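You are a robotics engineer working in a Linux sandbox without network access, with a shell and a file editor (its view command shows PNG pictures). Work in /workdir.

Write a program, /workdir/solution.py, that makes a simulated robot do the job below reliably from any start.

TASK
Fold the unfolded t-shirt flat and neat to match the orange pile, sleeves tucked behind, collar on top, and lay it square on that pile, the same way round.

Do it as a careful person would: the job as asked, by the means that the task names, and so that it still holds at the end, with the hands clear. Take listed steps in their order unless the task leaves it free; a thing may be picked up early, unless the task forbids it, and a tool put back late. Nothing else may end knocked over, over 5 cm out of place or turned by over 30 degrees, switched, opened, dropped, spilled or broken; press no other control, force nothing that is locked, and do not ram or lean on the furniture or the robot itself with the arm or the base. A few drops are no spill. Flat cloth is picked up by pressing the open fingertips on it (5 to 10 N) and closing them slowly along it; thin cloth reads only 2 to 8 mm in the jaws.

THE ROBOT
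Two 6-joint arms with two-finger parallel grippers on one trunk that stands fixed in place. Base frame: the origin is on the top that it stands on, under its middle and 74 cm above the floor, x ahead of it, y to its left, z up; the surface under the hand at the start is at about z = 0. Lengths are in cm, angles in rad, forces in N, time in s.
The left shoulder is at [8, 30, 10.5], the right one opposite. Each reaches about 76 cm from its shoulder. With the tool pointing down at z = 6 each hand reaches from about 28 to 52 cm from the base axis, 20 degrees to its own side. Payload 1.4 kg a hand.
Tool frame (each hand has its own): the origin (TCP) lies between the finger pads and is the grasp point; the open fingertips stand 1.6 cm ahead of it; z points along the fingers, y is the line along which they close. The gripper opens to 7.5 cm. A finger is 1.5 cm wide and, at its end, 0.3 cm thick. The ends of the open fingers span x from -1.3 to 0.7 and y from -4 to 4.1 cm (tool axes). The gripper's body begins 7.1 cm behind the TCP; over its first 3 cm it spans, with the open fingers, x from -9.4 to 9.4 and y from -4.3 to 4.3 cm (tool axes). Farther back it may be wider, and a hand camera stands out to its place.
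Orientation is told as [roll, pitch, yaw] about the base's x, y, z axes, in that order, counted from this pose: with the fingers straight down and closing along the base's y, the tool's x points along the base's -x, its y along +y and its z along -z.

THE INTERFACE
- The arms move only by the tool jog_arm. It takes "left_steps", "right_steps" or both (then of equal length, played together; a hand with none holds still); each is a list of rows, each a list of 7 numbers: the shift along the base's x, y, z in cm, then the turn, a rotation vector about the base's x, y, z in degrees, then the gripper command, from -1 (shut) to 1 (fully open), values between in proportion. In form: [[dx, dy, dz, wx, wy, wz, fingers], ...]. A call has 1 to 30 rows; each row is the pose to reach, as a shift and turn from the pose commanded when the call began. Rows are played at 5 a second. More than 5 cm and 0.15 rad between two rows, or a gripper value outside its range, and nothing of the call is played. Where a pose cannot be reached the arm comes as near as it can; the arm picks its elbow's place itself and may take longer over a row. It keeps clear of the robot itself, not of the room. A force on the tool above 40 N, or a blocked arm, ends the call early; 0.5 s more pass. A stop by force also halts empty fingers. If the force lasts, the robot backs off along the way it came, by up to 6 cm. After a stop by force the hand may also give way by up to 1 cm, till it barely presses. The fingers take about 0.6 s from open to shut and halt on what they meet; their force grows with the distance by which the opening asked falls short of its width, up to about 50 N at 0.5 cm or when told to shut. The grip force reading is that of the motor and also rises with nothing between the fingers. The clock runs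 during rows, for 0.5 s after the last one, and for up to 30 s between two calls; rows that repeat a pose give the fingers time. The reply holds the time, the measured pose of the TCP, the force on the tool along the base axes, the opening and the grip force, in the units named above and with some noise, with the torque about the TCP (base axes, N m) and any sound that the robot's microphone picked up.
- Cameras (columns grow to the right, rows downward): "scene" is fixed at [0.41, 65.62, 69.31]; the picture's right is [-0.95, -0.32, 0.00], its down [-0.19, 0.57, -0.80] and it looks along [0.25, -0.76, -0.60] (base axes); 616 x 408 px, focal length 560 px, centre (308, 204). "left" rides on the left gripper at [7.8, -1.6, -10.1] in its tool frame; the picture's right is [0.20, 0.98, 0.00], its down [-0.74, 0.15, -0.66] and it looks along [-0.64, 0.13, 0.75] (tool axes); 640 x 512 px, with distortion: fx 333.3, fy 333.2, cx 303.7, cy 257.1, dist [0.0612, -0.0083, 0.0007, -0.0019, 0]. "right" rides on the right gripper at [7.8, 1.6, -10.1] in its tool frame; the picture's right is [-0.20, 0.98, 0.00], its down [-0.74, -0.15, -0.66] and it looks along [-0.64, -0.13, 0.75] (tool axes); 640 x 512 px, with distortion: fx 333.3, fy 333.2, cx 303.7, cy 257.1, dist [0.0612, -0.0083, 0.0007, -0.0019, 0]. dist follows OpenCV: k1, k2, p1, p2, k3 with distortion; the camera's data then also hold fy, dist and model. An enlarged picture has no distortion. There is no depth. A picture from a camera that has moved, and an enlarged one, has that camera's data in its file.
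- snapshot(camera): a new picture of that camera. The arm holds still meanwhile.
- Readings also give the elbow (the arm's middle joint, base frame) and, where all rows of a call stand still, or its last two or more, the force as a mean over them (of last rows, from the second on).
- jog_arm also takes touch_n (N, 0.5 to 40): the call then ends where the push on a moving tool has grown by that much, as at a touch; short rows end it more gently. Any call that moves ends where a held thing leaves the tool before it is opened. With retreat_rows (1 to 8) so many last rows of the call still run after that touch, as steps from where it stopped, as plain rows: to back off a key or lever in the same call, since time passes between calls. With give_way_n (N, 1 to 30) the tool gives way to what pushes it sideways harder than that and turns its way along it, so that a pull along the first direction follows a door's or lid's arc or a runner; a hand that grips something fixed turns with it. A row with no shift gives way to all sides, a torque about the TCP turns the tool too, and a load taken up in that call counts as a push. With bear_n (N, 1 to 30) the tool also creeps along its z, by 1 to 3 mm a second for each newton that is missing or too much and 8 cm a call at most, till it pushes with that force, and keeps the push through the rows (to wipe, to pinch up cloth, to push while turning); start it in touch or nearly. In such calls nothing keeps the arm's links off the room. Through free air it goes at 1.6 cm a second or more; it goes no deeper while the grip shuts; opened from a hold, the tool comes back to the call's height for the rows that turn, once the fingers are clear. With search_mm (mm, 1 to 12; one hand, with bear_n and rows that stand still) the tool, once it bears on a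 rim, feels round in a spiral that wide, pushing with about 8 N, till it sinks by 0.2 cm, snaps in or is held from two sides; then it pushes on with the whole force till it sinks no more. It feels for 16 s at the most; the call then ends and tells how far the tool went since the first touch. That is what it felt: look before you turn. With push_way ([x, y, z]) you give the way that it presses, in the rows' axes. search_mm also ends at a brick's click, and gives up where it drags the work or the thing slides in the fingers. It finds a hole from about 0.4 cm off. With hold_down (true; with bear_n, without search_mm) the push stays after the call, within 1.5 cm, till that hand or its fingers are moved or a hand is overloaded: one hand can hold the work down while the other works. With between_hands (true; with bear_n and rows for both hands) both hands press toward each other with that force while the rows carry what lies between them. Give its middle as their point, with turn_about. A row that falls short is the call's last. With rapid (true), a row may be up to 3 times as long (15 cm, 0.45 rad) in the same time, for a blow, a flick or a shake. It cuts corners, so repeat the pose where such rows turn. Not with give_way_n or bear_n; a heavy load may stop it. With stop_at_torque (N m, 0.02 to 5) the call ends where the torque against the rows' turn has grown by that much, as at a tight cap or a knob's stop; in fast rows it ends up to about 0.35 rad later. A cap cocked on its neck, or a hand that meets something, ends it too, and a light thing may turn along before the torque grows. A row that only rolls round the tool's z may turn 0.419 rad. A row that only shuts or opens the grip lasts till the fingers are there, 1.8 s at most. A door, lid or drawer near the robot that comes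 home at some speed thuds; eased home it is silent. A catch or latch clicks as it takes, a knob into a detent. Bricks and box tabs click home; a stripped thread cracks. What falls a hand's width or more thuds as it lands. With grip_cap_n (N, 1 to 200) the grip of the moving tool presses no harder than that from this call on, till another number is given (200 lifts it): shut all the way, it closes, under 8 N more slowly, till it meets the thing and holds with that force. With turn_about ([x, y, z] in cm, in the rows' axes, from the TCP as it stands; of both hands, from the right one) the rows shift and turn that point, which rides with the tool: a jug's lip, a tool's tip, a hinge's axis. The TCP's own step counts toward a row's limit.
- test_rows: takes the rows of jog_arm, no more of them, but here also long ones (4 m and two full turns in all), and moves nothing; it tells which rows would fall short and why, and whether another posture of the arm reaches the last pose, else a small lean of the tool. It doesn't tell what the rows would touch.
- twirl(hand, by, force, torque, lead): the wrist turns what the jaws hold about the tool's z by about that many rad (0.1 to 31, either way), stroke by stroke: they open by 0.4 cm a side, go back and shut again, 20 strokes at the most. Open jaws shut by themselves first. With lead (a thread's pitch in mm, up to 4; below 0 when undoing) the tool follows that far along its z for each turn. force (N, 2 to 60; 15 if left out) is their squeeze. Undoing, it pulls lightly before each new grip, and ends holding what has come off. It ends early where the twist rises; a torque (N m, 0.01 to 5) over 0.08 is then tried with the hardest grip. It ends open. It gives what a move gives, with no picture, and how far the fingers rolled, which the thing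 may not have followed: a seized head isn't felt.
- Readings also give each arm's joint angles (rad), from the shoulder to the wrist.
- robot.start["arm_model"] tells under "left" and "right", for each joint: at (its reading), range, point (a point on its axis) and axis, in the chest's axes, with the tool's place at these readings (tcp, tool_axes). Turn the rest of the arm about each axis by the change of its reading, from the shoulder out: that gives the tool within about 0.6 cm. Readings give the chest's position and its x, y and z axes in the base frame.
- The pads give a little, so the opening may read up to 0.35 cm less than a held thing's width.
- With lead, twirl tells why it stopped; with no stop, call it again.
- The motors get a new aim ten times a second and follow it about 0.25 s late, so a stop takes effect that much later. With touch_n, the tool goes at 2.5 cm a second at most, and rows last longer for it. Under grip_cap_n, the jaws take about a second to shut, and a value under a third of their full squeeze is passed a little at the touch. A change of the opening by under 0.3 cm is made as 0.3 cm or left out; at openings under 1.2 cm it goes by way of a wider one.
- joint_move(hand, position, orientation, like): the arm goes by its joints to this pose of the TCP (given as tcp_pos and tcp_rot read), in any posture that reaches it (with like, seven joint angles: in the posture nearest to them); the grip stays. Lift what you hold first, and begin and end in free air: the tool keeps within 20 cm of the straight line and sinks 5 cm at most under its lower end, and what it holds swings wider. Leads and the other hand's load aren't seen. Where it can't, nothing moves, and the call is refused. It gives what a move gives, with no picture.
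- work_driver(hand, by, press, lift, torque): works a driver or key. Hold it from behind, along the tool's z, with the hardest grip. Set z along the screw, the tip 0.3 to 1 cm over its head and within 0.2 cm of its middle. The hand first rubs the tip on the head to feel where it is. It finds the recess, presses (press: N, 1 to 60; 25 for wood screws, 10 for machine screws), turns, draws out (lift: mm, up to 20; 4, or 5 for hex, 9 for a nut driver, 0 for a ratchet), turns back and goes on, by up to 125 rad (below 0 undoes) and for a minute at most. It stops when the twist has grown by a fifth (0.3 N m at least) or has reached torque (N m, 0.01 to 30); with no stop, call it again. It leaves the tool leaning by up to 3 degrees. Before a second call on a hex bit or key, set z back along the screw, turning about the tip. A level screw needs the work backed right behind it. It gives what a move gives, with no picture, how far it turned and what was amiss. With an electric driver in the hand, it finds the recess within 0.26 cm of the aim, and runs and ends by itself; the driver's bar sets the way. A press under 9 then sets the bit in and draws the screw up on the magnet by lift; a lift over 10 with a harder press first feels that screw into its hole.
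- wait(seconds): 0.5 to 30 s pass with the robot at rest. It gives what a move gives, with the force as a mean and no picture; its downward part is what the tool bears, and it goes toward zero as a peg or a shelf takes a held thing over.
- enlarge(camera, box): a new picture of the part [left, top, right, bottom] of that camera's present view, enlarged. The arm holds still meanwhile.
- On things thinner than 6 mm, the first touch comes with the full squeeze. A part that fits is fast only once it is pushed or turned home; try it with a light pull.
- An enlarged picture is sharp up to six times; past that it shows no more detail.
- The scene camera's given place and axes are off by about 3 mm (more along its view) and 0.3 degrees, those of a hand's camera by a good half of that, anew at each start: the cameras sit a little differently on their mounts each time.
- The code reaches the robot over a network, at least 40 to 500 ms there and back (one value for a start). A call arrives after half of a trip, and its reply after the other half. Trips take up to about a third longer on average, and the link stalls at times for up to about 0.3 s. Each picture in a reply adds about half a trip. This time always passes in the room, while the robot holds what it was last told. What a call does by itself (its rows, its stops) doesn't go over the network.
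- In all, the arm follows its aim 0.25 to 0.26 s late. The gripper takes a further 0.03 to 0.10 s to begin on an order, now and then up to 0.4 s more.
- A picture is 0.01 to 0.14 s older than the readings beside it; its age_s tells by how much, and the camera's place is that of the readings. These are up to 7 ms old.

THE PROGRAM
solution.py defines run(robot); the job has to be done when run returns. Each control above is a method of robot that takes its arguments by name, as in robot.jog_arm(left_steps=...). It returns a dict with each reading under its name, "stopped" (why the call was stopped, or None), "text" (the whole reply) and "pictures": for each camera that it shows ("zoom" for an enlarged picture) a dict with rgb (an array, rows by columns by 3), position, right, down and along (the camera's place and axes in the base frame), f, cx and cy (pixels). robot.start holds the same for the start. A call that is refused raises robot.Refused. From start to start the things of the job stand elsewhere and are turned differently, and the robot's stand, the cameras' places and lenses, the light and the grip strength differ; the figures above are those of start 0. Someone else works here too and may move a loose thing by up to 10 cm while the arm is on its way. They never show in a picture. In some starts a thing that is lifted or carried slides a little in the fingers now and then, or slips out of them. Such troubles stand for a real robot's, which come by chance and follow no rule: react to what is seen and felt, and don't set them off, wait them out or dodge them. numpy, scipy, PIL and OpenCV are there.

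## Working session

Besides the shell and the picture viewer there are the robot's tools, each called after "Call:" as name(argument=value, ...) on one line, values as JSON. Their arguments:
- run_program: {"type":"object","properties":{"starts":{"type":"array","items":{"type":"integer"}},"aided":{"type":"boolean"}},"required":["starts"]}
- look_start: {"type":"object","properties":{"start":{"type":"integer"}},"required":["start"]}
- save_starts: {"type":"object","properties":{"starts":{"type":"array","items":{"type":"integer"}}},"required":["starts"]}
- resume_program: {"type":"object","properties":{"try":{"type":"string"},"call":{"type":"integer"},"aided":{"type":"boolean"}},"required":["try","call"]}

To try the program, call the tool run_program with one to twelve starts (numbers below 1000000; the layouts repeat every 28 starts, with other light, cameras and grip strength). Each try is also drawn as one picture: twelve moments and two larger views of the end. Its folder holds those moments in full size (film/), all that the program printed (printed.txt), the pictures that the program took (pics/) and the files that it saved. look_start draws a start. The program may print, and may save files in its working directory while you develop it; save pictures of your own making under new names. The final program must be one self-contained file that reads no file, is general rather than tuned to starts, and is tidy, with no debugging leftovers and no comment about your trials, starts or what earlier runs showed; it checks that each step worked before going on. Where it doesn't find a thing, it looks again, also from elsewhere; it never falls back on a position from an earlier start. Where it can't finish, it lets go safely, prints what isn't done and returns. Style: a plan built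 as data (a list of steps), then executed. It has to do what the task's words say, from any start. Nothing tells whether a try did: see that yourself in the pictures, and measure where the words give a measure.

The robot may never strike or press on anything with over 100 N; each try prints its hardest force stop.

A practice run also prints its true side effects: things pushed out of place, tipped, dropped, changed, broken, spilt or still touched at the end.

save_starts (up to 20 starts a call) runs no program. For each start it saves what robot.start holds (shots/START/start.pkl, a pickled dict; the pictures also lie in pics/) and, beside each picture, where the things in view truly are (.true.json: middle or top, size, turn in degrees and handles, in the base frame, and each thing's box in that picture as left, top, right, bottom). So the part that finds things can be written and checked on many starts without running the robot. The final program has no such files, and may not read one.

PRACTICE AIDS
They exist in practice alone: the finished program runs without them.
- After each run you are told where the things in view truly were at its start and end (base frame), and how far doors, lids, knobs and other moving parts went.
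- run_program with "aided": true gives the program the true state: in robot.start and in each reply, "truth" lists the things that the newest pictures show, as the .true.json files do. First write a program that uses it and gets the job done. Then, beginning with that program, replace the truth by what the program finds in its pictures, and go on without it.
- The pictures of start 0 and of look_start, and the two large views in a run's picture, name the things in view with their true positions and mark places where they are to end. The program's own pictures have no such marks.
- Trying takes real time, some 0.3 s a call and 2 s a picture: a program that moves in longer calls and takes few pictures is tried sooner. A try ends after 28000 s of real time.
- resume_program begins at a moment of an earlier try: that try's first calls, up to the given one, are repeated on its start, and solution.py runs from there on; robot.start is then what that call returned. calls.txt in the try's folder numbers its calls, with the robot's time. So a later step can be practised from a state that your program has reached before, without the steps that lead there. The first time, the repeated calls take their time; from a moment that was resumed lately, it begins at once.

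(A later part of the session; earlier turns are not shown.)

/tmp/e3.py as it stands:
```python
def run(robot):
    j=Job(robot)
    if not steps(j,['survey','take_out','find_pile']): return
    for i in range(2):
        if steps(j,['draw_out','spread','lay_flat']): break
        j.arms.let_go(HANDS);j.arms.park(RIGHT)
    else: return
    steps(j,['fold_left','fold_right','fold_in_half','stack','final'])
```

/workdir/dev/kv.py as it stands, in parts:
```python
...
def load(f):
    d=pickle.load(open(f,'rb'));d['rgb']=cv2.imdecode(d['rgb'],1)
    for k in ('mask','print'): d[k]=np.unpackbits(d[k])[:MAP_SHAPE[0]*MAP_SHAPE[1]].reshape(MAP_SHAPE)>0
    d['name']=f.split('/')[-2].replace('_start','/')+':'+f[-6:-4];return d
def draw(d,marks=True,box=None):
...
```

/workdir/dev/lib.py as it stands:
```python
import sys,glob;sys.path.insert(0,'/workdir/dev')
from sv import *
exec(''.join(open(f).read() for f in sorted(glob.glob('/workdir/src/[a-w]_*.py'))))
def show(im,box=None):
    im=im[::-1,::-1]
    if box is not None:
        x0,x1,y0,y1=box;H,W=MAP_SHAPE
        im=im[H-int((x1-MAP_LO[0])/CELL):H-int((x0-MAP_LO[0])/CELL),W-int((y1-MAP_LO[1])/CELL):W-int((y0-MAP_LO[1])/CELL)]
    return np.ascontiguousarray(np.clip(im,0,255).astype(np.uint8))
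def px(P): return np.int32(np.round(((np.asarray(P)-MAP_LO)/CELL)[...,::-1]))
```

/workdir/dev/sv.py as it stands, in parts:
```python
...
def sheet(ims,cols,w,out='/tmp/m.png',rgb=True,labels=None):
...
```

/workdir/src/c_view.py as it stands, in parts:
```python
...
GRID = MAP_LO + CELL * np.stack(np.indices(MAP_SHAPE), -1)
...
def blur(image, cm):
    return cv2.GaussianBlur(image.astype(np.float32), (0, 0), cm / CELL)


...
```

Call:
run_program(starts=[0,1,2,4,5,7,10,13,17,27], aided=true)

```text
start 0: the program ran to its end; ended at 418 s after 138 calls; force stops 0; side effects: none; picture: runs/044_start0/film.png
truly, at the start (base frame, cm): orange t-shirt middle [20.2, 0.0, 3.9], its own corners (two of the hem, then the upper outer ends) [[22.7, 4.9, 0.5], [21.7, -1.6, 0.6], [21.6, -8.6, 0.5], [16.6, 7.1, 0.5]], the middle of its top edge [20.4, -5.5, 4.5], 17% lying open; red napkin middle [43.3, -31.1, 2.0], its own corners [[35.5, -36.4, 2.3], [51.3, -37.0, 0.7], [51.2, -24.7, 0.5], [35.8, -24.8, 1.0]], 24% lying open; napkin tub middle [43.3, -24.5, 3.0], turned -90.0 degrees; green napkin middle [43.4, -17.8, 2.0], its own corners [[36.3, -26.6, 0.6], [50.9, -25.8, 0.6], [51.2, -12.2, 0.7], [35.4, -12.8, 0.5]], 27% lying open; laundry tub middle [20.7, 0.0, 3.5], turned -95.0 degrees
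truly, at the end (base frame, cm): orange t-shirt middle [42.6, 24.3, 0.6], its own corners (two of the hem, then the upper outer ends) [[37.6, 20.7, 0.2], [46.0, -1.9, 1.1], [19.7, 18.9, 0.9], [59.0, 45.1, 1.1]], the middle of its top edge [34.0, 40.3, 0.2], 75% lying open; red napkin middle [43.3, -31.1, 2.0], its own corners [[35.5, -36.4, 2.3], [51.3, -37.0, 0.7], [51.2, -24.7, 0.5], [35.8, -24.8, 1.0]], 24% lying open; napkin tub middle [43.3, -24.5, 3.0], turned -90.0 degrees; green napkin middle [43.4, -17.8, 2.0], its own corners [[36.3, -26.6, 0.6], [50.9, -25.8, 0.6], [51.2, -12.2, 0.7], [35.4, -12.8, 0.5]], 27% lying open; folded orange t-shirt middle [18.3, 64.5, 3.1], turned -98.0 degrees; folded orange t-shirt middle [19.3, 64.1, 1.0], turned -101.0 degrees; towel tub middle [43.3, 87.5, 3.0], turned -90.0 degrees; blue tea towel middle [43.7, 87.7, 2.0], its own corners [[51.2, 78.5, 1.2], [47.4, 98.1, 0.5], [35.8, 97.5, 2.2], [35.4, 78.4, 4.4]], 25% lying open; laundry tub middle [20.7, 0.0, 3.5], turned -95.0 degrees
TROUBLE spread the shirt did not fall open
TROUBLE lay_flat the arm was stopped on its way

start 1: the program ran to its end; ended at 447 s after 159 calls; force stops 0; side effects: none; picture: runs/044_start1/film.png
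truly, at the start (base frame, cm): orange t-shirt middle [21.1, -11.1, 3.9], its own corners (two of the hem, then the upper outer ends) [[24.1, -6.5, 0.5], [22.4, -12.8, 0.6], [21.4, -19.7, 0.5], [18.4, -3.6, 0.5]], the middle of its top edge [20.5, -16.6, 4.5], 17% lying open; green napkin middle [43.4, -27.8, 2.0], its own corners [[36.3, -36.6, 0.6], [50.9, -35.8, 0.6], [51.2, -22.2, 0.7], [35.4, -22.8, 0.5]], 27% lying open; napkin tub middle [43.3, -34.5, 3.0], turned -90.0 degrees; red napkin middle [43.3, -41.1, 2.0], its own corners [[35.5, -46.4, 2.3], [51.3, -47.0, 0.7], [51.2, -34.7, 0.5], [35.8, -34.8, 1.0]], 24% lying open; laundry tub middle [21.6, -11.1, 3.5], turned -102.0 degrees
truly, at the end (base frame, cm): orange t-shirt middle [16.9, 62.9, 5.5], its own corners (two of the hem, then the upper outer ends) [[29.9, 67.9, 5.1], [27.5, 49.4, 1.3], [15.3, 53.3, 4.1], [19.4, 62.4, 5.9]], the middle of its top edge [8.5, 60.0, 6.2], 33% lying open; napkin tub middle [43.3, -34.5, 3.0], turned -90.0 degrees; red napkin middle [43.3, -41.1, 2.0], its own corners [[35.5, -46.4, 2.3], [51.3, -47.0, 0.7], [51.2, -34.7, 0.5], [35.8, -34.8, 1.0]], 24% lying open; green napkin middle [43.4, -27.8, 2.0], its own corners [[36.3, -36.6, 0.6], [50.9, -35.8, 0.6], [51.2, -22.2, 0.7], [35.4, -22.8, 0.5]], 27% lying open; folded orange t-shirt middle [18.8, 63.7, 3.1], turned -92.0 degrees; laundry tub middle [21.6, -11.1, 3.5], turned -102.0 degrees

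start 2: the program ran to its end; ended at 715 s after 224 calls; force stops 0; side effects: class tee is still touched; picture: runs/044_start2/film.png
truly, at the start (base frame, cm): orange t-shirt middle [21.1, -25.0, 3.9], its own corners (two of the hem, then the upper outer ends) [[23.8, -20.2, 0.5], [22.6, -26.6, 0.6], [22.3, -33.6, 0.5], [17.8, -17.8, 0.5]], the middle of its top edge [21.2, -30.5, 4.5], 17% lying open; green napkin middle [43.4, -37.8, 2.0], its own corners [[36.3, -46.6, 0.6], [50.9, -45.8, 0.6], [51.2, -32.2, 0.7], [35.4, -32.8, 0.5]], 27% lying open; napkin tub middle [43.3, -44.5, 3.0], turned -90.0 degrees; laundry tub middle [21.7, -25.0, 3.5], turned -96.0 degrees; red napkin middle [43.3, -51.1, 2.0], its own corners [[35.5, -56.4, 2.3], [51.3, -57.0, 0.7], [51.2, -44.7, 0.5], [35.8, -44.8, 1.0]], 24% lying open; towel tub middle [43.3, 67.5, 3.0], turned -90.0 degrees; blue tea towel middle [43.7, 67.7, 2.0], its own corners [[51.2, 58.5, 1.2], [47.4, 78.1, 0.5], [35.8, 77.5, 2.2], [35.4, 58.4, 4.4]], 25% lying open
truly, at the end (base frame, cm): orange t-shirt middle [43.1, 13.8, 3.1], its own corners (two of the hem, then the upper outer ends) [[52.5, 19.1, 2.5], [58.6, 4.0, 1.2], [40.4, 17.6, 4.2], [42.9, 25.4, 2.4]], the middle of its top edge [40.6, 12.8, 12.5], 33% lying open; folded orange t-shirt middle [18.6, 51.6, 3.1], turned -93.0 degrees; folded orange t-shirt middle [19.6, 51.6, 1.0], turned -96.0 degrees; laundry tub middle [21.7, -25.0, 3.5], turned -96.0 degrees
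TROUBLE spread the shirt did not fall open
TROUBLE fold_in_half the hem is not in sight

start 4: the program ran to its end; ended at 714 s after 234 calls; force stops 0; side effects: none; picture: runs/044_start4/film.png
truly, at the start (base frame, cm): orange t-shirt middle [20.9, -3.5, 3.9], its own corners (two of the hem, then the upper outer ends) [[24.1, 1.0, 0.5], [22.1, -5.3, 0.6], [20.9, -12.2, 0.5], [18.4, 4.1, 0.5]], the middle of its top edge [20.2, -9.0, 4.5], 17% lying open; red napkin middle [43.3, -31.1, 2.0], its own corners [[35.5, -36.4, 2.3], [51.3, -37.0, 0.7], [51.2, -24.7, 0.5], [35.8, -24.8, 1.0]], 24% lying open; napkin tub middle [43.3, -24.5, 3.0], turned -90.0 degrees; green napkin middle [43.4, -17.8, 2.0], its own corners [[36.3, -26.6, 0.6], [50.9, -25.8, 0.6], [51.2, -12.2, 0.7], [35.4, -12.8, 0.5]], 27% lying open; laundry tub middle [21.4, -3.5, 3.5], turned -104.0 degrees
truly, at the end (base frame, cm): orange t-shirt middle [42.0, 25.3, 0.9], its own corners (two of the hem, then the upper outer ends) [[65.4, 35.3, 0.6], [57.0, 6.9, 0.2], [35.3, 11.3, 3.5], [33.8, 46.4, 0.4]], the middle of its top edge [30.1, 25.4, 0.5], 73% lying open; red napkin middle [43.3, -31.1, 2.0], its own corners [[35.5, -36.4, 2.3], [51.3, -37.0, 0.7], [51.2, -24.7, 0.5], [35.8, -24.8, 1.0]], 24% lying open; napkin tub middle [43.3, -24.5, 3.0], turned -90.0 degrees; green napkin middle [43.4, -17.8, 2.0], its own corners [[36.3, -26.6, 0.6], [50.9, -25.8, 0.6], [51.2, -12.2, 0.7], [35.4, -12.8, 0.5]], 27% lying open; laundry tub middle [21.4, -3.5, 3.5], turned -104.0 degrees
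TROUBLE spread the shirt did not fall open
TROUBLE lay_flat the shirt does not lie flat

start 5: the program ran to its end; ended at 422 s after 151 calls; force stops 0; side effects: tee tub was pushed out of place; class tee is still touched; picture: runs/044_start5/film.png
truly, at the start (base frame, cm): orange t-shirt middle [21.3, -21.5, 3.9], its own corners (two of the hem, then the upper outer ends) [[23.2, -16.3, 0.5], [22.9, -22.9, 0.6], [23.6, -29.8, 0.5], [17.0, -14.8, 0.5]], the middle of its top edge [22.0, -26.9, 4.5], 17% lying open; green napkin middle [43.4, -37.8, 2.0], its own corners [[36.3, -46.6, 0.6], [50.9, -45.8, 0.6], [51.2, -32.2, 0.7], [35.4, -32.8, 0.5]], 27% lying open; napkin tub middle [43.3, -44.5, 3.0], turned -90.0 degrees; folded orange t-shirt middle [26.3, 40.1, 3.1], turned -86.0 degrees; folded orange t-shirt middle [27.5, 40.7, 1.0], turned -89.0 degrees; laundry tub middle [21.8, -21.4, 3.5], turned -89.0 degrees; red napkin middle [43.3, -51.1, 2.0], its own corners [[35.5, -56.4, 2.3], [51.3, -57.0, 0.7], [51.2, -44.7, 0.5], [35.8, -44.8, 1.0]], 24% lying open; towel tub middle [43.3, 67.5, 3.0], turned -90.0 degrees; blue tea towel middle [43.7, 67.7, 2.0], its own corners [[51.2, 58.5, 1.2], [47.4, 78.1, 0.5], [35.8, 77.5, 2.2], [35.4, 58.4, 4.4]], 25% lying open
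truly, at the end (base frame, cm): orange t-shirt middle [39.2, 4.3, 3.2], its own corners (two of the hem, then the upper outer ends) [[54.7, 1.3, 1.2], [43.8, -11.6, 2.4], [33.8, -2.5, 1.4], [37.5, 3.9, 4.4]], the middle of its top edge [36.2, 6.4, 11.6], 35% lying open; laundry tub middle [23.0, -26.3, 3.5], turned -90.0 degrees; folded orange t-shirt middle [26.3, 40.1, 3.1], turned -86.0 degrees; folded orange t-shirt middle [27.5, 40.7, 1.0], turned -89.0 degrees; green napkin middle [43.4, -37.8, 2.0], its own corners [[36.3, -46.6, 0.6], [50.9, -45.8, 0.6], [51.2, -32.2, 0.7], [35.4, -32.8, 0.5]], 27% lying open
TROUBLE fold_in_half the hem is not in sight

start 7: the program ran to its end; ended at 590 s after 182 calls; force stops 0; side effects: none; picture: runs/044_start7/film.png
truly, at the start (base frame, cm): orange t-shirt middle [23.1, -17.2, 3.9], its own corners (two of the hem, then the upper outer ends) [[25.7, -12.3, 0.5], [24.6, -18.8, 0.6], [24.3, -25.8, 0.5], [19.7, -10.0, 0.5]], the middle of its top edge [23.2, -22.7, 4.5], 17% lying open; green napkin middle [43.4, -27.8, 2.0], its own corners [[36.3, -36.6, 0.6], [50.9, -35.8, 0.6], [51.2, -22.2, 0.7], [35.4, -22.8, 0.5]], 27% lying open; napkin tub middle [43.3, -34.5, 3.0], turned -90.0 degrees; red napkin middle [43.3, -41.1, 2.0], its own corners [[35.5, -46.4, 2.3], [51.3, -47.0, 0.7], [51.2, -34.7, 0.5], [35.8, -34.8, 1.0]], 24% lying open; laundry tub middle [23.6, -17.1, 3.5], turned -96.0 degrees; folded orange t-shirt middle [21.9, 50.7, 3.1], turned -72.0 degrees; folded orange t-shirt middle [22.9, 51.8, 1.0], turned -75.0 degrees
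truly, at the end (base frame, cm): orange t-shirt middle [49.8, 26.5, 1.4], its own corners (two of the hem, then the upper outer ends) [[44.0, 35.3, 0.2], [48.4, 52.9, 2.0], [43.9, 18.4, 3.5], [65.6, 7.9, 0.9]], the middle of its top edge [42.1, 14.3, 0.2], 51% lying open; napkin tub middle [43.3, -34.5, 3.0], turned -90.0 degrees; red napkin middle [43.3, -41.1, 2.0], its own corners [[35.5, -46.4, 2.3], [51.3, -47.0, 0.7], [51.2, -34.7, 0.5], [35.8, -34.8, 1.0]], 24% lying open; green napkin middle [43.4, -27.8, 2.0], its own corners [[36.3, -36.6, 0.6], [50.9, -35.8, 0.6], [51.2, -22.2, 0.7], [35.4, -22.8, 0.5]], 27% lying open; laundry tub middle [23.6, -17.1, 3.5], turned -96.0 degrees
TROUBLE lay_flat the shirt does not lie flat
TROUBLE spread the place to pinch is out of reach

start 10: the program ran to its end; ended at 464 s after 175 calls; force stops 0; side effects: none; picture: runs/044_start10/film.png
truly, at the start (base frame, cm): orange t-shirt middle [18.8, -2.4, 3.9], its own corners (two of the hem, then the upper outer ends) [[19.4, 3.1, 0.5], [20.7, -3.4, 0.6], [23.0, -10.0, 0.5], [13.0, 3.1, 0.5]], the middle of its top edge [20.7, -7.6, 4.5], 17% lying open; red napkin middle [43.3, -31.1, 2.0], its own corners [[35.5, -36.4, 2.3], [51.3, -37.0, 0.7], [51.2, -24.7, 0.5], [35.8, -24.8, 1.0]], 24% lying open; napkin tub middle [43.3, -24.5, 3.0], turned -90.0 degrees; green napkin middle [43.4, -17.8, 2.0], its own corners [[36.3, -26.6, 0.6], [50.9, -25.8, 0.6], [51.2, -12.2, 0.7], [35.4, -12.8, 0.5]], 27% lying open; laundry tub middle [19.2, -2.2, 3.5], turned -75.0 degrees
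truly, at the end (base frame, cm): orange t-shirt middle [30.4, 55.4, 2.8], its own corners (two of the hem, then the upper outer ends) [[50.5, 55.1, 2.0], [39.4, 33.3, 0.7], [18.6, 46.9, 0.4], [22.6, 60.2, 5.8]], the middle of its top edge [17.7, 68.5, 1.7], 68% lying open; red napkin middle [43.3, -31.1, 2.0], its own corners [[35.5, -36.4, 2.3], [51.3, -37.0, 0.7], [51.2, -24.7, 0.5], [35.8, -24.8, 1.0]], 24% lying open; napkin tub middle [43.3, -24.5, 3.0], turned -90.0 degrees; folded orange t-shirt middle [28.4, 61.7, 3.1], turned -112.0 degrees; green napkin middle [43.4, -17.8, 2.0], its own corners [[36.3, -26.6, 0.6], [50.9, -25.8, 0.6], [51.2, -12.2, 0.7], [35.4, -12.8, 0.5]], 27% lying open; laundry tub middle [19.2, -2.2, 3.5], turned -75.0 degrees

start 13: the program ran to its end; ended at 557 s after 196 calls; force stops 2, the hardest at 44 N; side effects: none; picture: runs/044_start13/film.png
truly, at the start (base frame, cm): orange t-shirt middle [20.8, -27.0, 3.9], its own corners (two of the hem, then the upper outer ends) [[22.7, -21.8, 0.5], [22.5, -28.4, 0.6], [23.2, -35.3, 0.5], [16.4, -20.4, 0.5]], the middle of its top edge [21.7, -32.4, 4.5], 17% lying open; green napkin middle [43.4, -37.8, 2.0], its own corners [[36.3, -46.6, 0.6], [50.9, -45.8, 0.6], [51.2, -32.2, 0.7], [35.4, -32.8, 0.5]], 27% lying open; napkin tub middle [43.3, -44.5, 3.0], turned -90.0 degrees; laundry tub middle [21.3, -26.9, 3.5], turned -88.0 degrees; red napkin middle [43.3, -51.1, 2.0], its own corners [[35.5, -56.4, 2.3], [51.3, -57.0, 0.7], [51.2, -44.7, 0.5], [35.8, -44.8, 1.0]], 24% lying open; towel tub middle [43.3, 67.5, 3.0], turned -90.0 degrees; blue tea towel middle [43.7, 67.7, 2.0], its own corners [[51.2, 58.5, 1.2], [47.4, 78.1, 0.5],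 [35.8, 77.5, 2.2], [35.4, 58.4, 4.4]], 25% lying open
truly, at the end (base frame, cm): orange t-shirt middle [41.5, 13.4, 0.5], its own corners (two of the hem, then the upper outer ends) [[66.0, 25.3, 1.2], [60.4, -4.2, 1.1], [32.1, 6.2, 0.8], [34.4, 32.5, 0.1]], the middle of its top edge [22.6, 15.1, 0.3], 88% lying open; green napkin middle [43.4, -37.8, 2.0], its own corners [[36.3, -46.6, 0.6], [50.9, -45.8, 0.6], [51.2, -32.2, 0.7], [35.4, -32.8, 0.5]], 27% lying open; napkin tub middle [43.3, -44.5, 3.0], turned -90.0 degrees; laundry tub middle [21.3, -26.9, 3.5], turned -88.0 degrees; red napkin middle [43.3, -51.1, 2.0], its own corners [[35.5, -56.4, 2.3], [51.3, -57.0, 0.7], [51.2, -44.7, 0.5], [35.8, -44.8, 1.0]], 24% lying open
TROUBLE spread the shirt did not fall open
TROUBLE lay_flat the shirt does not lie flat

start 17: the program ran to its end; ended at 476 s after 158 calls; force stops 0; side effects: none; picture: runs/044_start17/film.png
truly, at the start (base frame, cm): orange t-shirt middle [22.4, -13.2, 3.9], its own corners (two of the hem, then the upper outer ends) [[25.1, -8.3, 0.5], [23.8, -14.8, 0.6], [23.5, -21.7, 0.5], [19.1, -5.9, 0.5]], the middle of its top edge [22.4, -18.6, 4.5], 17% lying open; green napkin middle [43.4, -27.8, 2.0], its own corners [[36.3, -36.6, 0.6], [50.9, -35.8, 0.6], [51.2, -22.2, 0.7], [35.4, -22.8, 0.5]], 27% lying open; napkin tub middle [43.3, -34.5, 3.0], turned -90.0 degrees; red napkin middle [43.3, -41.1, 2.0], its own corners [[35.5, -46.4, 2.3], [51.3, -47.0, 0.7], [51.2, -34.7, 0.5], [35.8, -34.8, 1.0]], 24% lying open; laundry tub middle [22.9, -13.1, 3.5], turned -97.0 degrees; folded orange t-shirt middle [21.8, 50.8, 3.1], turned -64.0 degrees; folded orange t-shirt middle [22.5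, 51.4, 1.0], turned -67.0 degrees
truly, at the end (base frame, cm): orange t-shirt middle [48.6, 15.2, 1.0], its own corners (two of the hem, then the upper outer ends) [[53.4, -8.6, 0.2], [38.3, 12.1, 0.2], [57.6, 40.6, 0.6], [36.2, 0.9, 0.1]], the middle of its top edge [39.8, 26.4, 0.2], 49% lying open; napkin tub middle [43.3, -34.5, 3.0], turned -90.0 degrees; red napkin middle [43.3, -41.1, 2.0], its own corners [[35.5, -46.4, 2.3], [51.3, -47.0, 0.7], [51.2, -34.7, 0.5], [35.8, -34.8, 1.0]], 24% lying open; green napkin middle [43.4, -27.8, 2.0], its own corners [[36.3, -36.6, 0.6], [50.9, -35.8, 0.6], [51.2, -22.2, 0.7], [35.4, -22.8, 0.5]], 27% lying open; laundry tub middle [22.9, -13.1, 3.5], turned -97.0 degrees
TROUBLE spread the shirt did not fall open
TROUBLE spread the shirt did not fall open

start 27: the program ran to its end; ended at 467 s after 172 calls; force stops 0; side effects: none; picture: runs/044_start27/film.png
truly, at the start (base frame, cm): orange t-shirt middle [20.2, -8.1, 3.9], its own corners (two of the hem, then the upper outer ends) [[21.4, -2.8, 0.5], [22.0, -9.3, 0.6], [23.6, -16.1, 0.5], [15.0, -2.1, 0.5]], the middle of its top edge [21.6, -13.5, 4.5], 17% lying open; red napkin middle [43.3, -31.1, 2.0], its own corners [[35.5, -36.4, 2.3], [51.3, -37.0, 0.7], [51.2, -24.7, 0.5], [35.8, -24.8, 1.0]], 24% lying open; napkin tub middle [43.3, -24.5, 3.0], turned -90.0 degrees; green napkin middle [43.4, -17.8, 2.0], its own corners [[36.3, -26.6, 0.6], [50.9, -25.8, 0.6], [51.2, -12.2, 0.7], [35.4, -12.8, 0.5]], 27% lying open; laundry tub middle [20.6, -8.0, 3.5], turned -81.0 degrees
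truly, at the end (base frame, cm): orange t-shirt middle [18.5, 69.0, 5.3], its own corners (two of the hem, then the upper outer ends) [[27.5, 71.4, 5.2], [25.8, 56.3, 0.7], [19.2, 66.4, 5.1], [17.2, 69.4, 4.9]], the middle of its top edge [28.8, 67.5, 5.0], 30% lying open; red napkin middle [43.3, -31.1, 2.0], its own corners [[35.5, -36.4, 2.3], [51.3, -37.0, 0.7], [51.2, -24.7, 0.5], [35.8, -24.8, 1.0]], 24% lying open; napkin tub middle [43.3, -24.5, 3.0], turned -90.0 degrees; green napkin middle [43.4, -17.8, 2.0], its own corners [[36.3, -26.6, 0.6], [50.9, -25.8, 0.6], [51.2, -12.2, 0.7], [35.4, -12.8, 0.5]], 27% lying open; laundry tub middle [20.6, -8.0, 3.5], turned -81.0 degrees; folded orange t-shirt middle [19.0, 69.3, 3.1], turned -87.0 degrees
```

```bash
cd /workdir; python3 dev/kv.py 044 9 215 draw_out,spread; python3 -c "
import cv2;print(cv2.imread('/tmp/m.png').shape)"; ls runs/044_start*/view*.pkl | wc -l
```

```text
(1472, 1935, 3)
127
```

View /tmp/m.png

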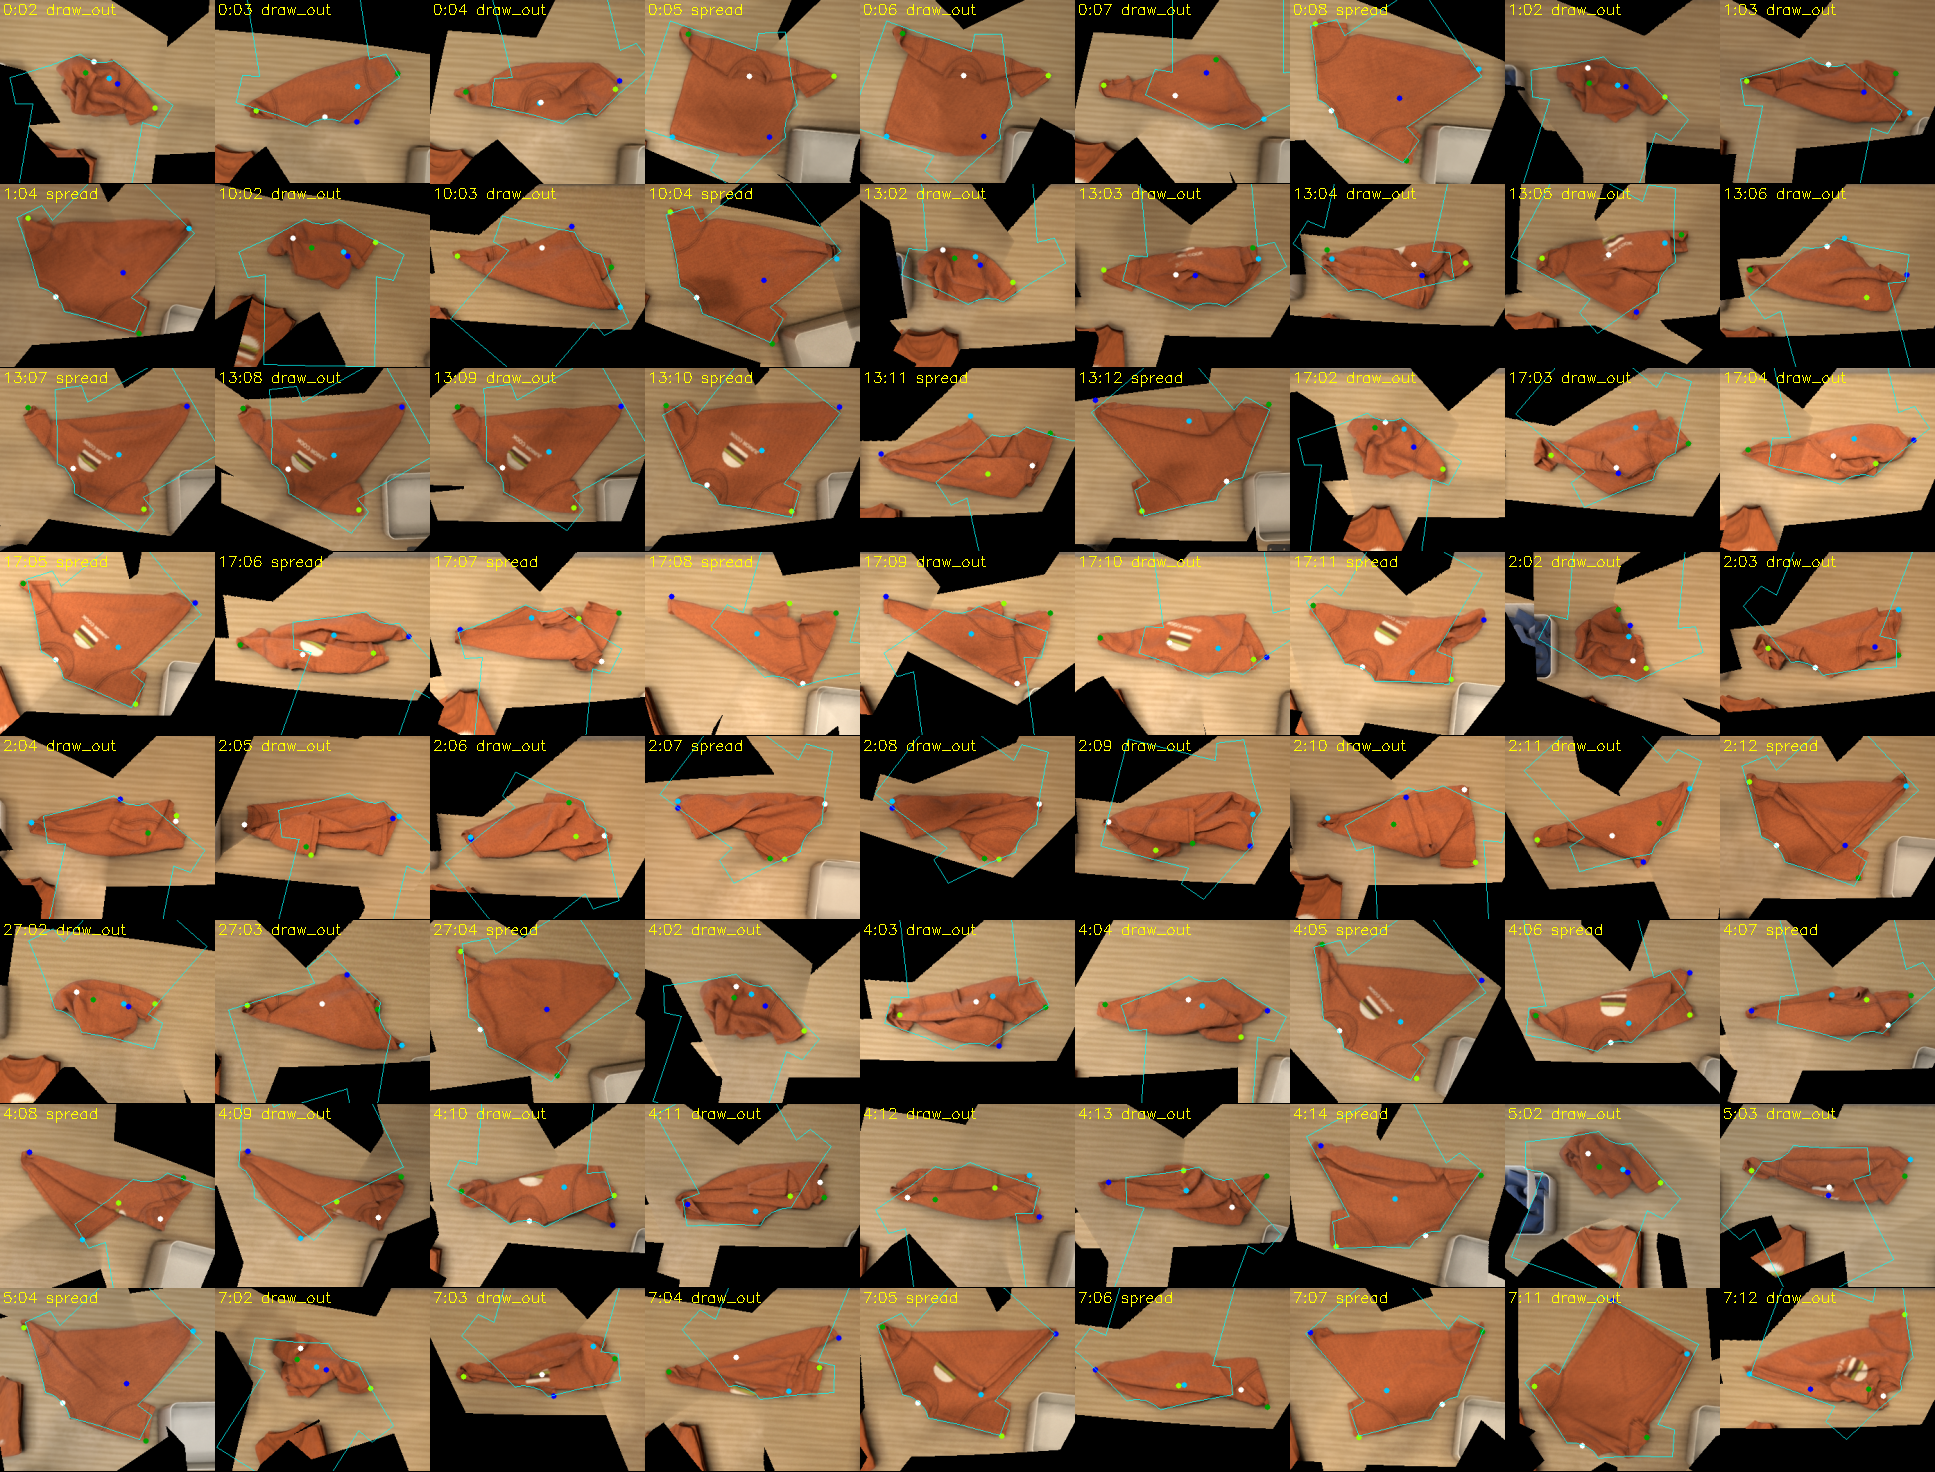

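```bash
cd /workdir; python3 dev/kv.py 044 9 215 lay_flat,fold,hem,pack,final; for s in 0 5 13 7; do echo == $s; grep -B3 -A0 ">>" runs/044_start$s/log.txt | grep -A1 -B1 -i "stop\|block\|left the\|slip" | cut -c1-260 | head -12; done
```

```text
== 0
t=404.0 real 1/1.2 r tip [27.8 26.2  9.6] err [ 3.  -2.5  8.4] q [ 1.3   0.94  0.6   0.89 -0.34 -0.39] F [0.8, 4.4, 1.5] gap 3.16 0.0
   >> ['stopped in row 3 (left hand): the arm was blocked (arm near the other arm); the commanded pose is now the measured one']
--
--
t=410.9 real 1/1.2 r tip [27.4 26.4  6.8] err [ 2.6 -2.   2.6] q [ 1.3   0.92  0.74  0.77 -0.34 -0.39] F [1.5, 5.3, 0.5] gap 4.0 0.1
   >> ['right hand out of reach, approached as far as the arm can: row 2 (row 2: the arm would meet the other arm; short by 2.8 cm and 0.035 rad)', 'stopped in row 2 (left hand): the arm was blocked (arm near the other arm); the commanded pose is now the measu
--
== 5
== 13
t=340.1 real 24/2.9 l tip [ 48.3 -18.3   1.8] err [-0.2  0.2  0.5] q [-0.62  1.28  0.48  0.9  -0.68  2.06] F [7.5, -4.7, -2.0] gap 4.03 0.1
   >> ['stopped in row 4 (left hand): the force on the tool passed its limit at 44 N (the readings are from after the stop); the commanded pose is now the measured one']
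--
--
t=346.9 real 13/1.7 l tip [ 49.  -18.7   3.5] err [-0.1  0.3 -0.4] q [-0.63  1.26  0.45  0.88 -0.63  2.04] F [5.0, -2.9, -1.5] gap 4.77 0.1
   >> ['stopped in row 2 (left hand): the force on the tool passed its limit at 40 N (the readings are from after the stop); the commanded pose is now the measured one']
--
== 7
```

View /tmp/m.png

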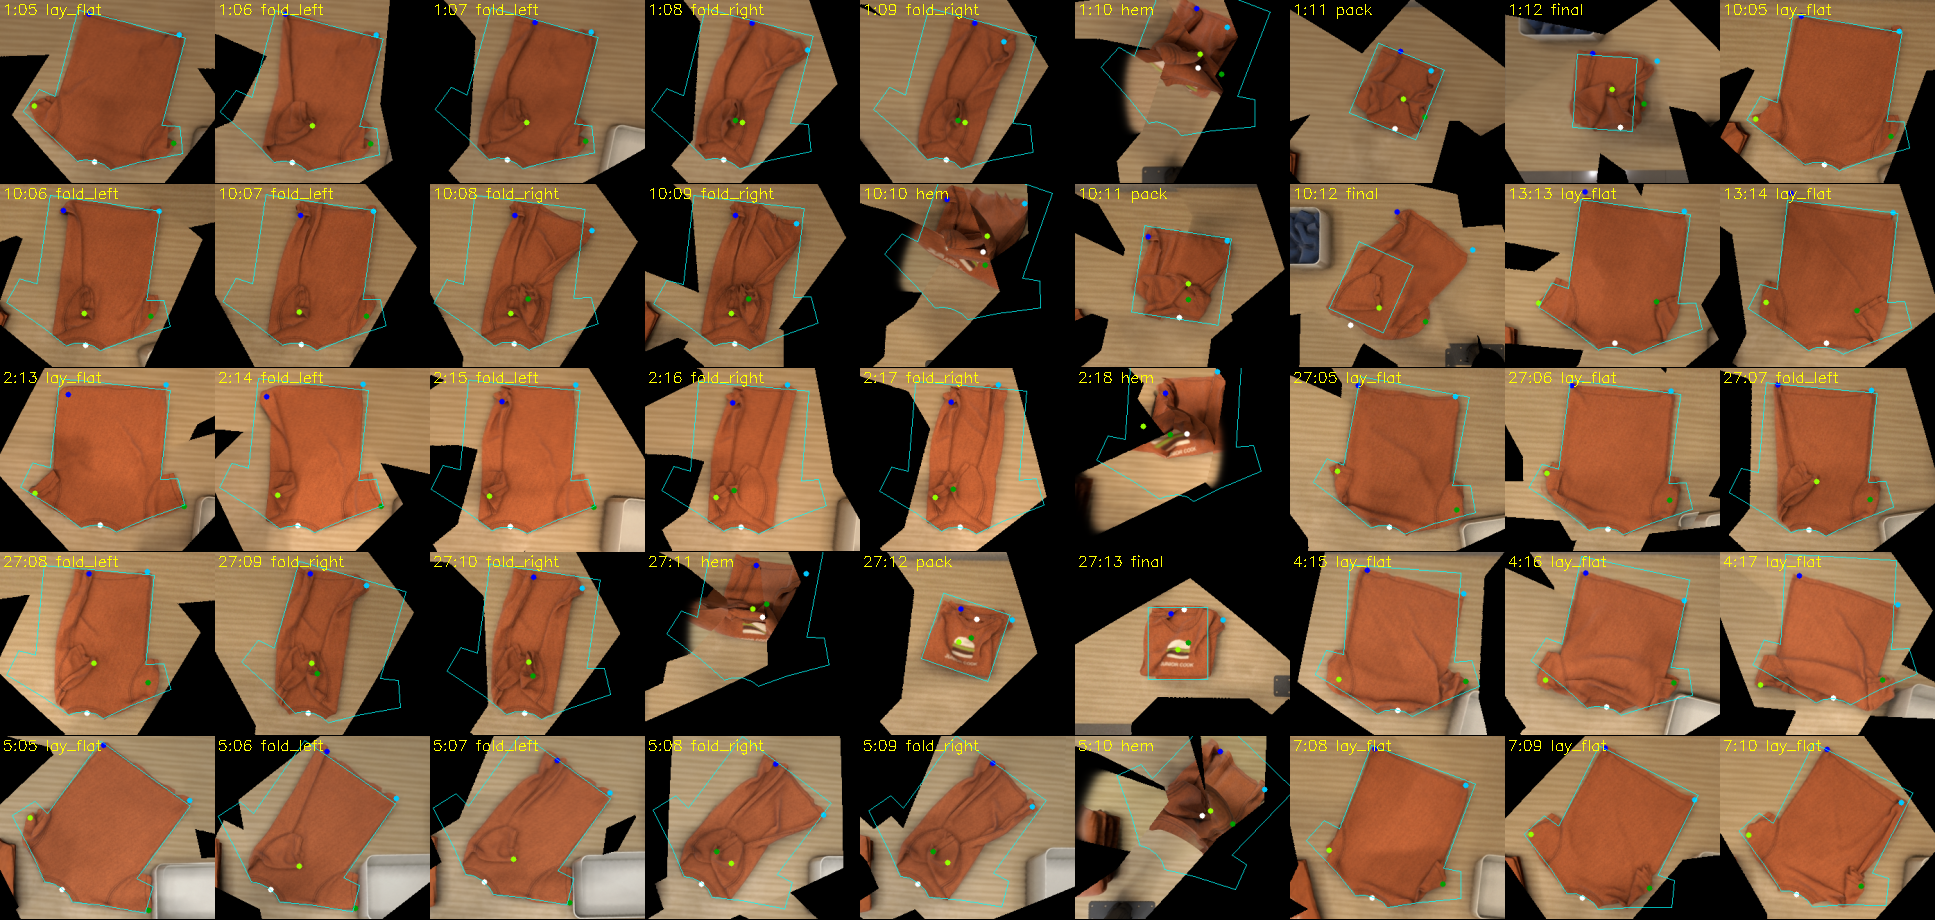

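```bash
cd /workdir; cat > dev/kp.py <<'E'
# kp.py cols width RUN:start:first-last ...  (bigger sheets, rotated upright, contrast raised)
import sys;sys.path.insert(0,'/workdir/dev')
from kv import *
I=[];N=[]
for a in sys.argv[3:]:
    r,s,k=a.split(':');ks=[]
    for part in k.split(','):
        lo,_,hi=part.partition('-');ks+=range(int(lo),int(hi or lo)+1)
    for i in ks:
        f=f'/workdir/runs/{r}_start{s}/view{i:02d}.pkl'
        try: d=load(f)
        except FileNotFoundError: continue
        c=GRID[d['mask']];m=(c.min(0)+c.max(0))/2;h=max((c.max(0)-c.min(0)).max()/2+2.5,17);x=np.clip(m[0],h-7.8,73.8-h)
        g=d['rgb'].astype(np.float32);g=g*200/np.percentile(g[d['mask']][:,0],90);d['rgb']=np.uint8((g+.8*(g-blur(g,1.2))).clip(0,255))
        I.append(draw(d,True,(x-h,x+h,m[1]-h,m[1]+h)));N.append(d['name'][4:]+' '+d['tag'])
W=int(sys.argv[2]);sheet([cv2.resize(i,(W,W),interpolation=cv2.INTER_CUBIC) for i in I],int(sys.argv[1]),W,labels=N)
E
python3 dev/kp.py 5 360 044:10:5-9 044:2:13-17 044:1:5-9; sed -n '/STEP fold_left/,/STEP fold_in_half/p' runs/044_start10/log.txt | grep -v "KEEP\|align" | cut -c1-200 | sed 's/real [0-9/.]* //' | head -40
```

```text
STEP fold_left 279.6
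t=284.3 l tip [40.6 44.7  8.3] err [-0.  -0.2  0.1] q [ 0.33  0.46  1.37  1.24  0.01 -0.56] F [-3.9, -1.3, -1.4] gap 3.0 0.0
t=285.8 l tip [40.6 44.8  1.3] err [-0.  -0.   0.2] q [ 0.33  0.55  1.51  1.05  0.02 -0.55] F [-2.6, -0.8, 0.1] gap 3.0 0.0
t=289.0 l tip [40.3 44.6  0.5] err [-0.2 -0.2 -0.8] q [ 0.33  0.56  1.53  1.03  0.01 -0.55] F [-0.7, -0.6, 8.6] gap 0.3 58.6
t=292.1 l tip [37.8 28.3  1.2] err [ 0.1  0.3 -0.4] q [-0.42  0.51  1.77  1.02  0.68  0.24] F [3.2, -0.7, 0.3] gap 0.3 58.9
t=293.3 l tip [38.  29.   1.9] err [0.1 0.7 0.7] q [-0.41  0.5   1.77  1.03  0.73  0.23] F [-0.7, 2.4, 3.6] gap 3.48 0.1
t=294.6 l tip [37.3 25.3  8.9] err [-0.1 -0.7 -0.9] q [-0.5   0.42  1.56  1.32  0.68  0.32] F [-0.4, 0.3, -1.5] gap 3.51 0.2
t=300.3 l tip [36.2 36.  40.7] err [ 0.1 -0.   0.1] q [ 0.58 -0.25  1.19  1.45 -0.47  1.98] F [0.3, 0.0, -1.5] gap 1.29 0.0
t=305.4 l tip [32.9 33.3 28.9] err [-0.1  0.   0. ] q [ 0.05 -0.18  1.29  1.46  0.06 -0.14] F [1.0, 0.7, 3.5] gap 1.29 0.0
t=309.8 l tip [39.2 30.  30.8] err [-0.1 -0.  -0.1] q [-0.41 -0.14  1.41  1.43  0.51 -1.96] F [-1.0, 0.2, -1.3] gap 1.29 0.1
   fit [23.9 29.1] -8 [0.98 0.98] [0.7  0.94] [0.   0.24] [0.   0.91] [0.68 0.78] up False open True 1081
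t=314.3 l tip [61.9 32.4  8.4] err [ 0.1 -0.1  0.2] q [ 0.04  0.96  0.54  1.16 -0.09 -0.3 ] F [-8.8, -0.2, -1.9] gap 3.0 0.1
t=315.7 l tip [61.8 32.7  1.3] err [0.  0.1 0.1] q [ 0.04  1.1   0.55  1.12 -0.08 -0.28] F [-0.8, -0.1, 0.1] gap 3.0 0.1
t=323.1 l tip [61.9 32.5  0.9] err [ 0.1 -0.2 -0.5] q [ 0.04  1.06  0.63  1.06 -0.09 -0.27] F [-7.8, -0.1, 7.1] gap 0.51 10.8
t=325.3 l tip [61.  27.7  1.2] err [ 0.   0.5 -0.3] q [-0.28  1.09  0.73  0.99  0.71 -0.19] F [-6.3, 2.0, 2.9] gap 0.48 10.1
t=326.7 l tip [61.1 28.3  2.1] err [0.1 0.6 0.8] q [-0.28  1.09  0.73  0.98  0.75 -0.2 ] F [4.3, -1.3, 4.9] gap 3.45 0.0
t=328.0 l tip [60.2 24.4  8.6] err [-0.4 -0.8 -1.4] q [-0.35  0.99  0.64  1.12  0.71 -0.19] F [-6.2, 2.7, -1.7] gap 3.48 0.0
t=333.7 l tip [34.  31.9 43.7] err [ 0.2 -0.1  0.2] q [ 0.44 -0.33  1.13  1.46 -0.37  1.96] F [-0.1, 0.4, 0.5] gap 1.26 0.1
t=336.0 l tip [34.3 42.1 39.3] err [-0.   0.  -0.3] q [ 0.65 -0.28  1.2   1.43 -0.19  1.94] F [-0.3, 1.6, 1.9] gap 1.26 0.2
   fit [24.  28.9] -8 [0.98 0.98] [0.73 0.93] [0.   0.27] [0.   0.88] [0.41 0.77] up False open True 1031
STEP fold_right 336.0
t=341.5 l tip [34.7  8.9  8.4] err [0.  0.  0.2] q [-0.61  0.41  1.44  1.22  0.01  0.43] F [0.6, -0.2, 1.6] gap 2.97 0.1
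t=343.0 l tip [34.7  9.   1.2] err [-0.2  0.   0. ] q [-0.61  0.51  1.58  1.03  0.02  0.41] F [-4.7, 4.3, -0.1] gap 2.97 0.0
t=350.4 l tip [34.6  9.3  0.6] err [-0.2  0.3 -0.6] q [-0.61  0.52  1.6   1.02  0.02  0.41] F [2.1, 1.0, 10.4] gap 0.48 7.4
t=353.5 l tip [37.5 26.6  2. ] err [ 0.1 -0.  -0.4] q [ 0.18  0.53  1.69  1.13 -0.62 -0.43] F [-2.4, 0.5, -0.8] gap 0.27 58.7
t=354.6 l tip [37.5 26.4  2.1] err [ 0.  -0.1  0.1] q [ 0.18  0.53  1.69  1.13 -0.63 -0.43] F [-0.1, -0.6, 1.6] gap 3.45 0.1
t=355.8 l tip [37.9 29.2 10. ] err [ 0.  -0.2 -0.2] q [ 0.25  0.46  1.47  1.42 -0.62 -0.48] F [-2.9, -1.9, -1.7] gap 3.48 0.0
t=360.7 l tip [35.3 31.7 44.7] err [ 0.2 -0.   0.1] q [ 0.42 -0.28  1.07  1.45 -0.38  1.96] F [1.1, 0.3, 1.8] gap 1.26 0.1
t=362.9 l tip [36.4 42.  41.6] err [-0.2  0.  -0.1] q [ 0.59 -0.2   1.07  1.43 -0.16  1.96] F [-0.8, -0.7, -1.0] gap 1.26 0.0
   fit [24.1 29.5] -7 [0.98 0.99] [0.68 0.63] [0. 0.] [0.   0.18] [0.34 0.34] up False open False 793
t=368.0 l tip [58.7  7.5  8.3] err [ 0.1 -0.   0.1] q [-0.46  0.96  0.57  1.07  0.21  0.32] F [6.7, -3.8, 1.8] gap 2.97 0.1
t=369.4 l tip [58.7  7.6  1.1] err [ 0.   0.1 -0.1] q [-0.44  1.1   0.56  1.05  0.17  0.3 ] F [6.1, -3.3, 1.3] gap 2.97 0.1
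t=376.8 l tip [59.   7.7  0.6] err [ 0.3  0.  -0.4] q [-0.44  1.07  0.65  0.97  0.18  0.3 ] F [1.4, -1.2, 11.1] gap 0.45 7.0
t=378.9 l tip [59.1 12.9  1.1] err [-0.3 -0.3 -0.5] q [-0.11  0.97  0.99  0.73 -0.63  0.26] F [6.3, -0.3, 3.2] gap 0.27 58.7
t=380.0 l tip [59.1 12.3  1.8] err [ 0.1 -0.6  0.8] q [-0.11  0.97  0.97  0.73 -0.66  0.28] F [4.3, -1.0, 6.6] gap 3.42 0.0
t=381.4 l tip [59.3 16.1  8.7] err [-0.1  0.7 -1.1] q [-0.05  0.86  0.88  0.9  -0.62  0.26] F [10.5, 0.2, 2.3] gap 3.45 0.1
t=385.6 l tip [39.4 31.6 46.3] err [ 0.2  0.1 -0. ] q [ 0.35 -0.09  0.83  1.46 -0.35  1.88] F [0.9, 0.1, 2.4] gap 1.26 0.0
t=388.6 l tip [28.  40.8 19.9] err [-0.3 -0.1  0. ] q [ 0.83 -0.34  1.84  1.46 -0.25  1.68] F [0.5, 0.0, -0.5] gap 1.26 0.0
   fit [24.1 29.6] -7 [0.99 0.99] [0.66 0.66] [0. 0.] [0.   0.33] [0.32 0.33] up False open False 771
STEP fold_in_half 388.6
```

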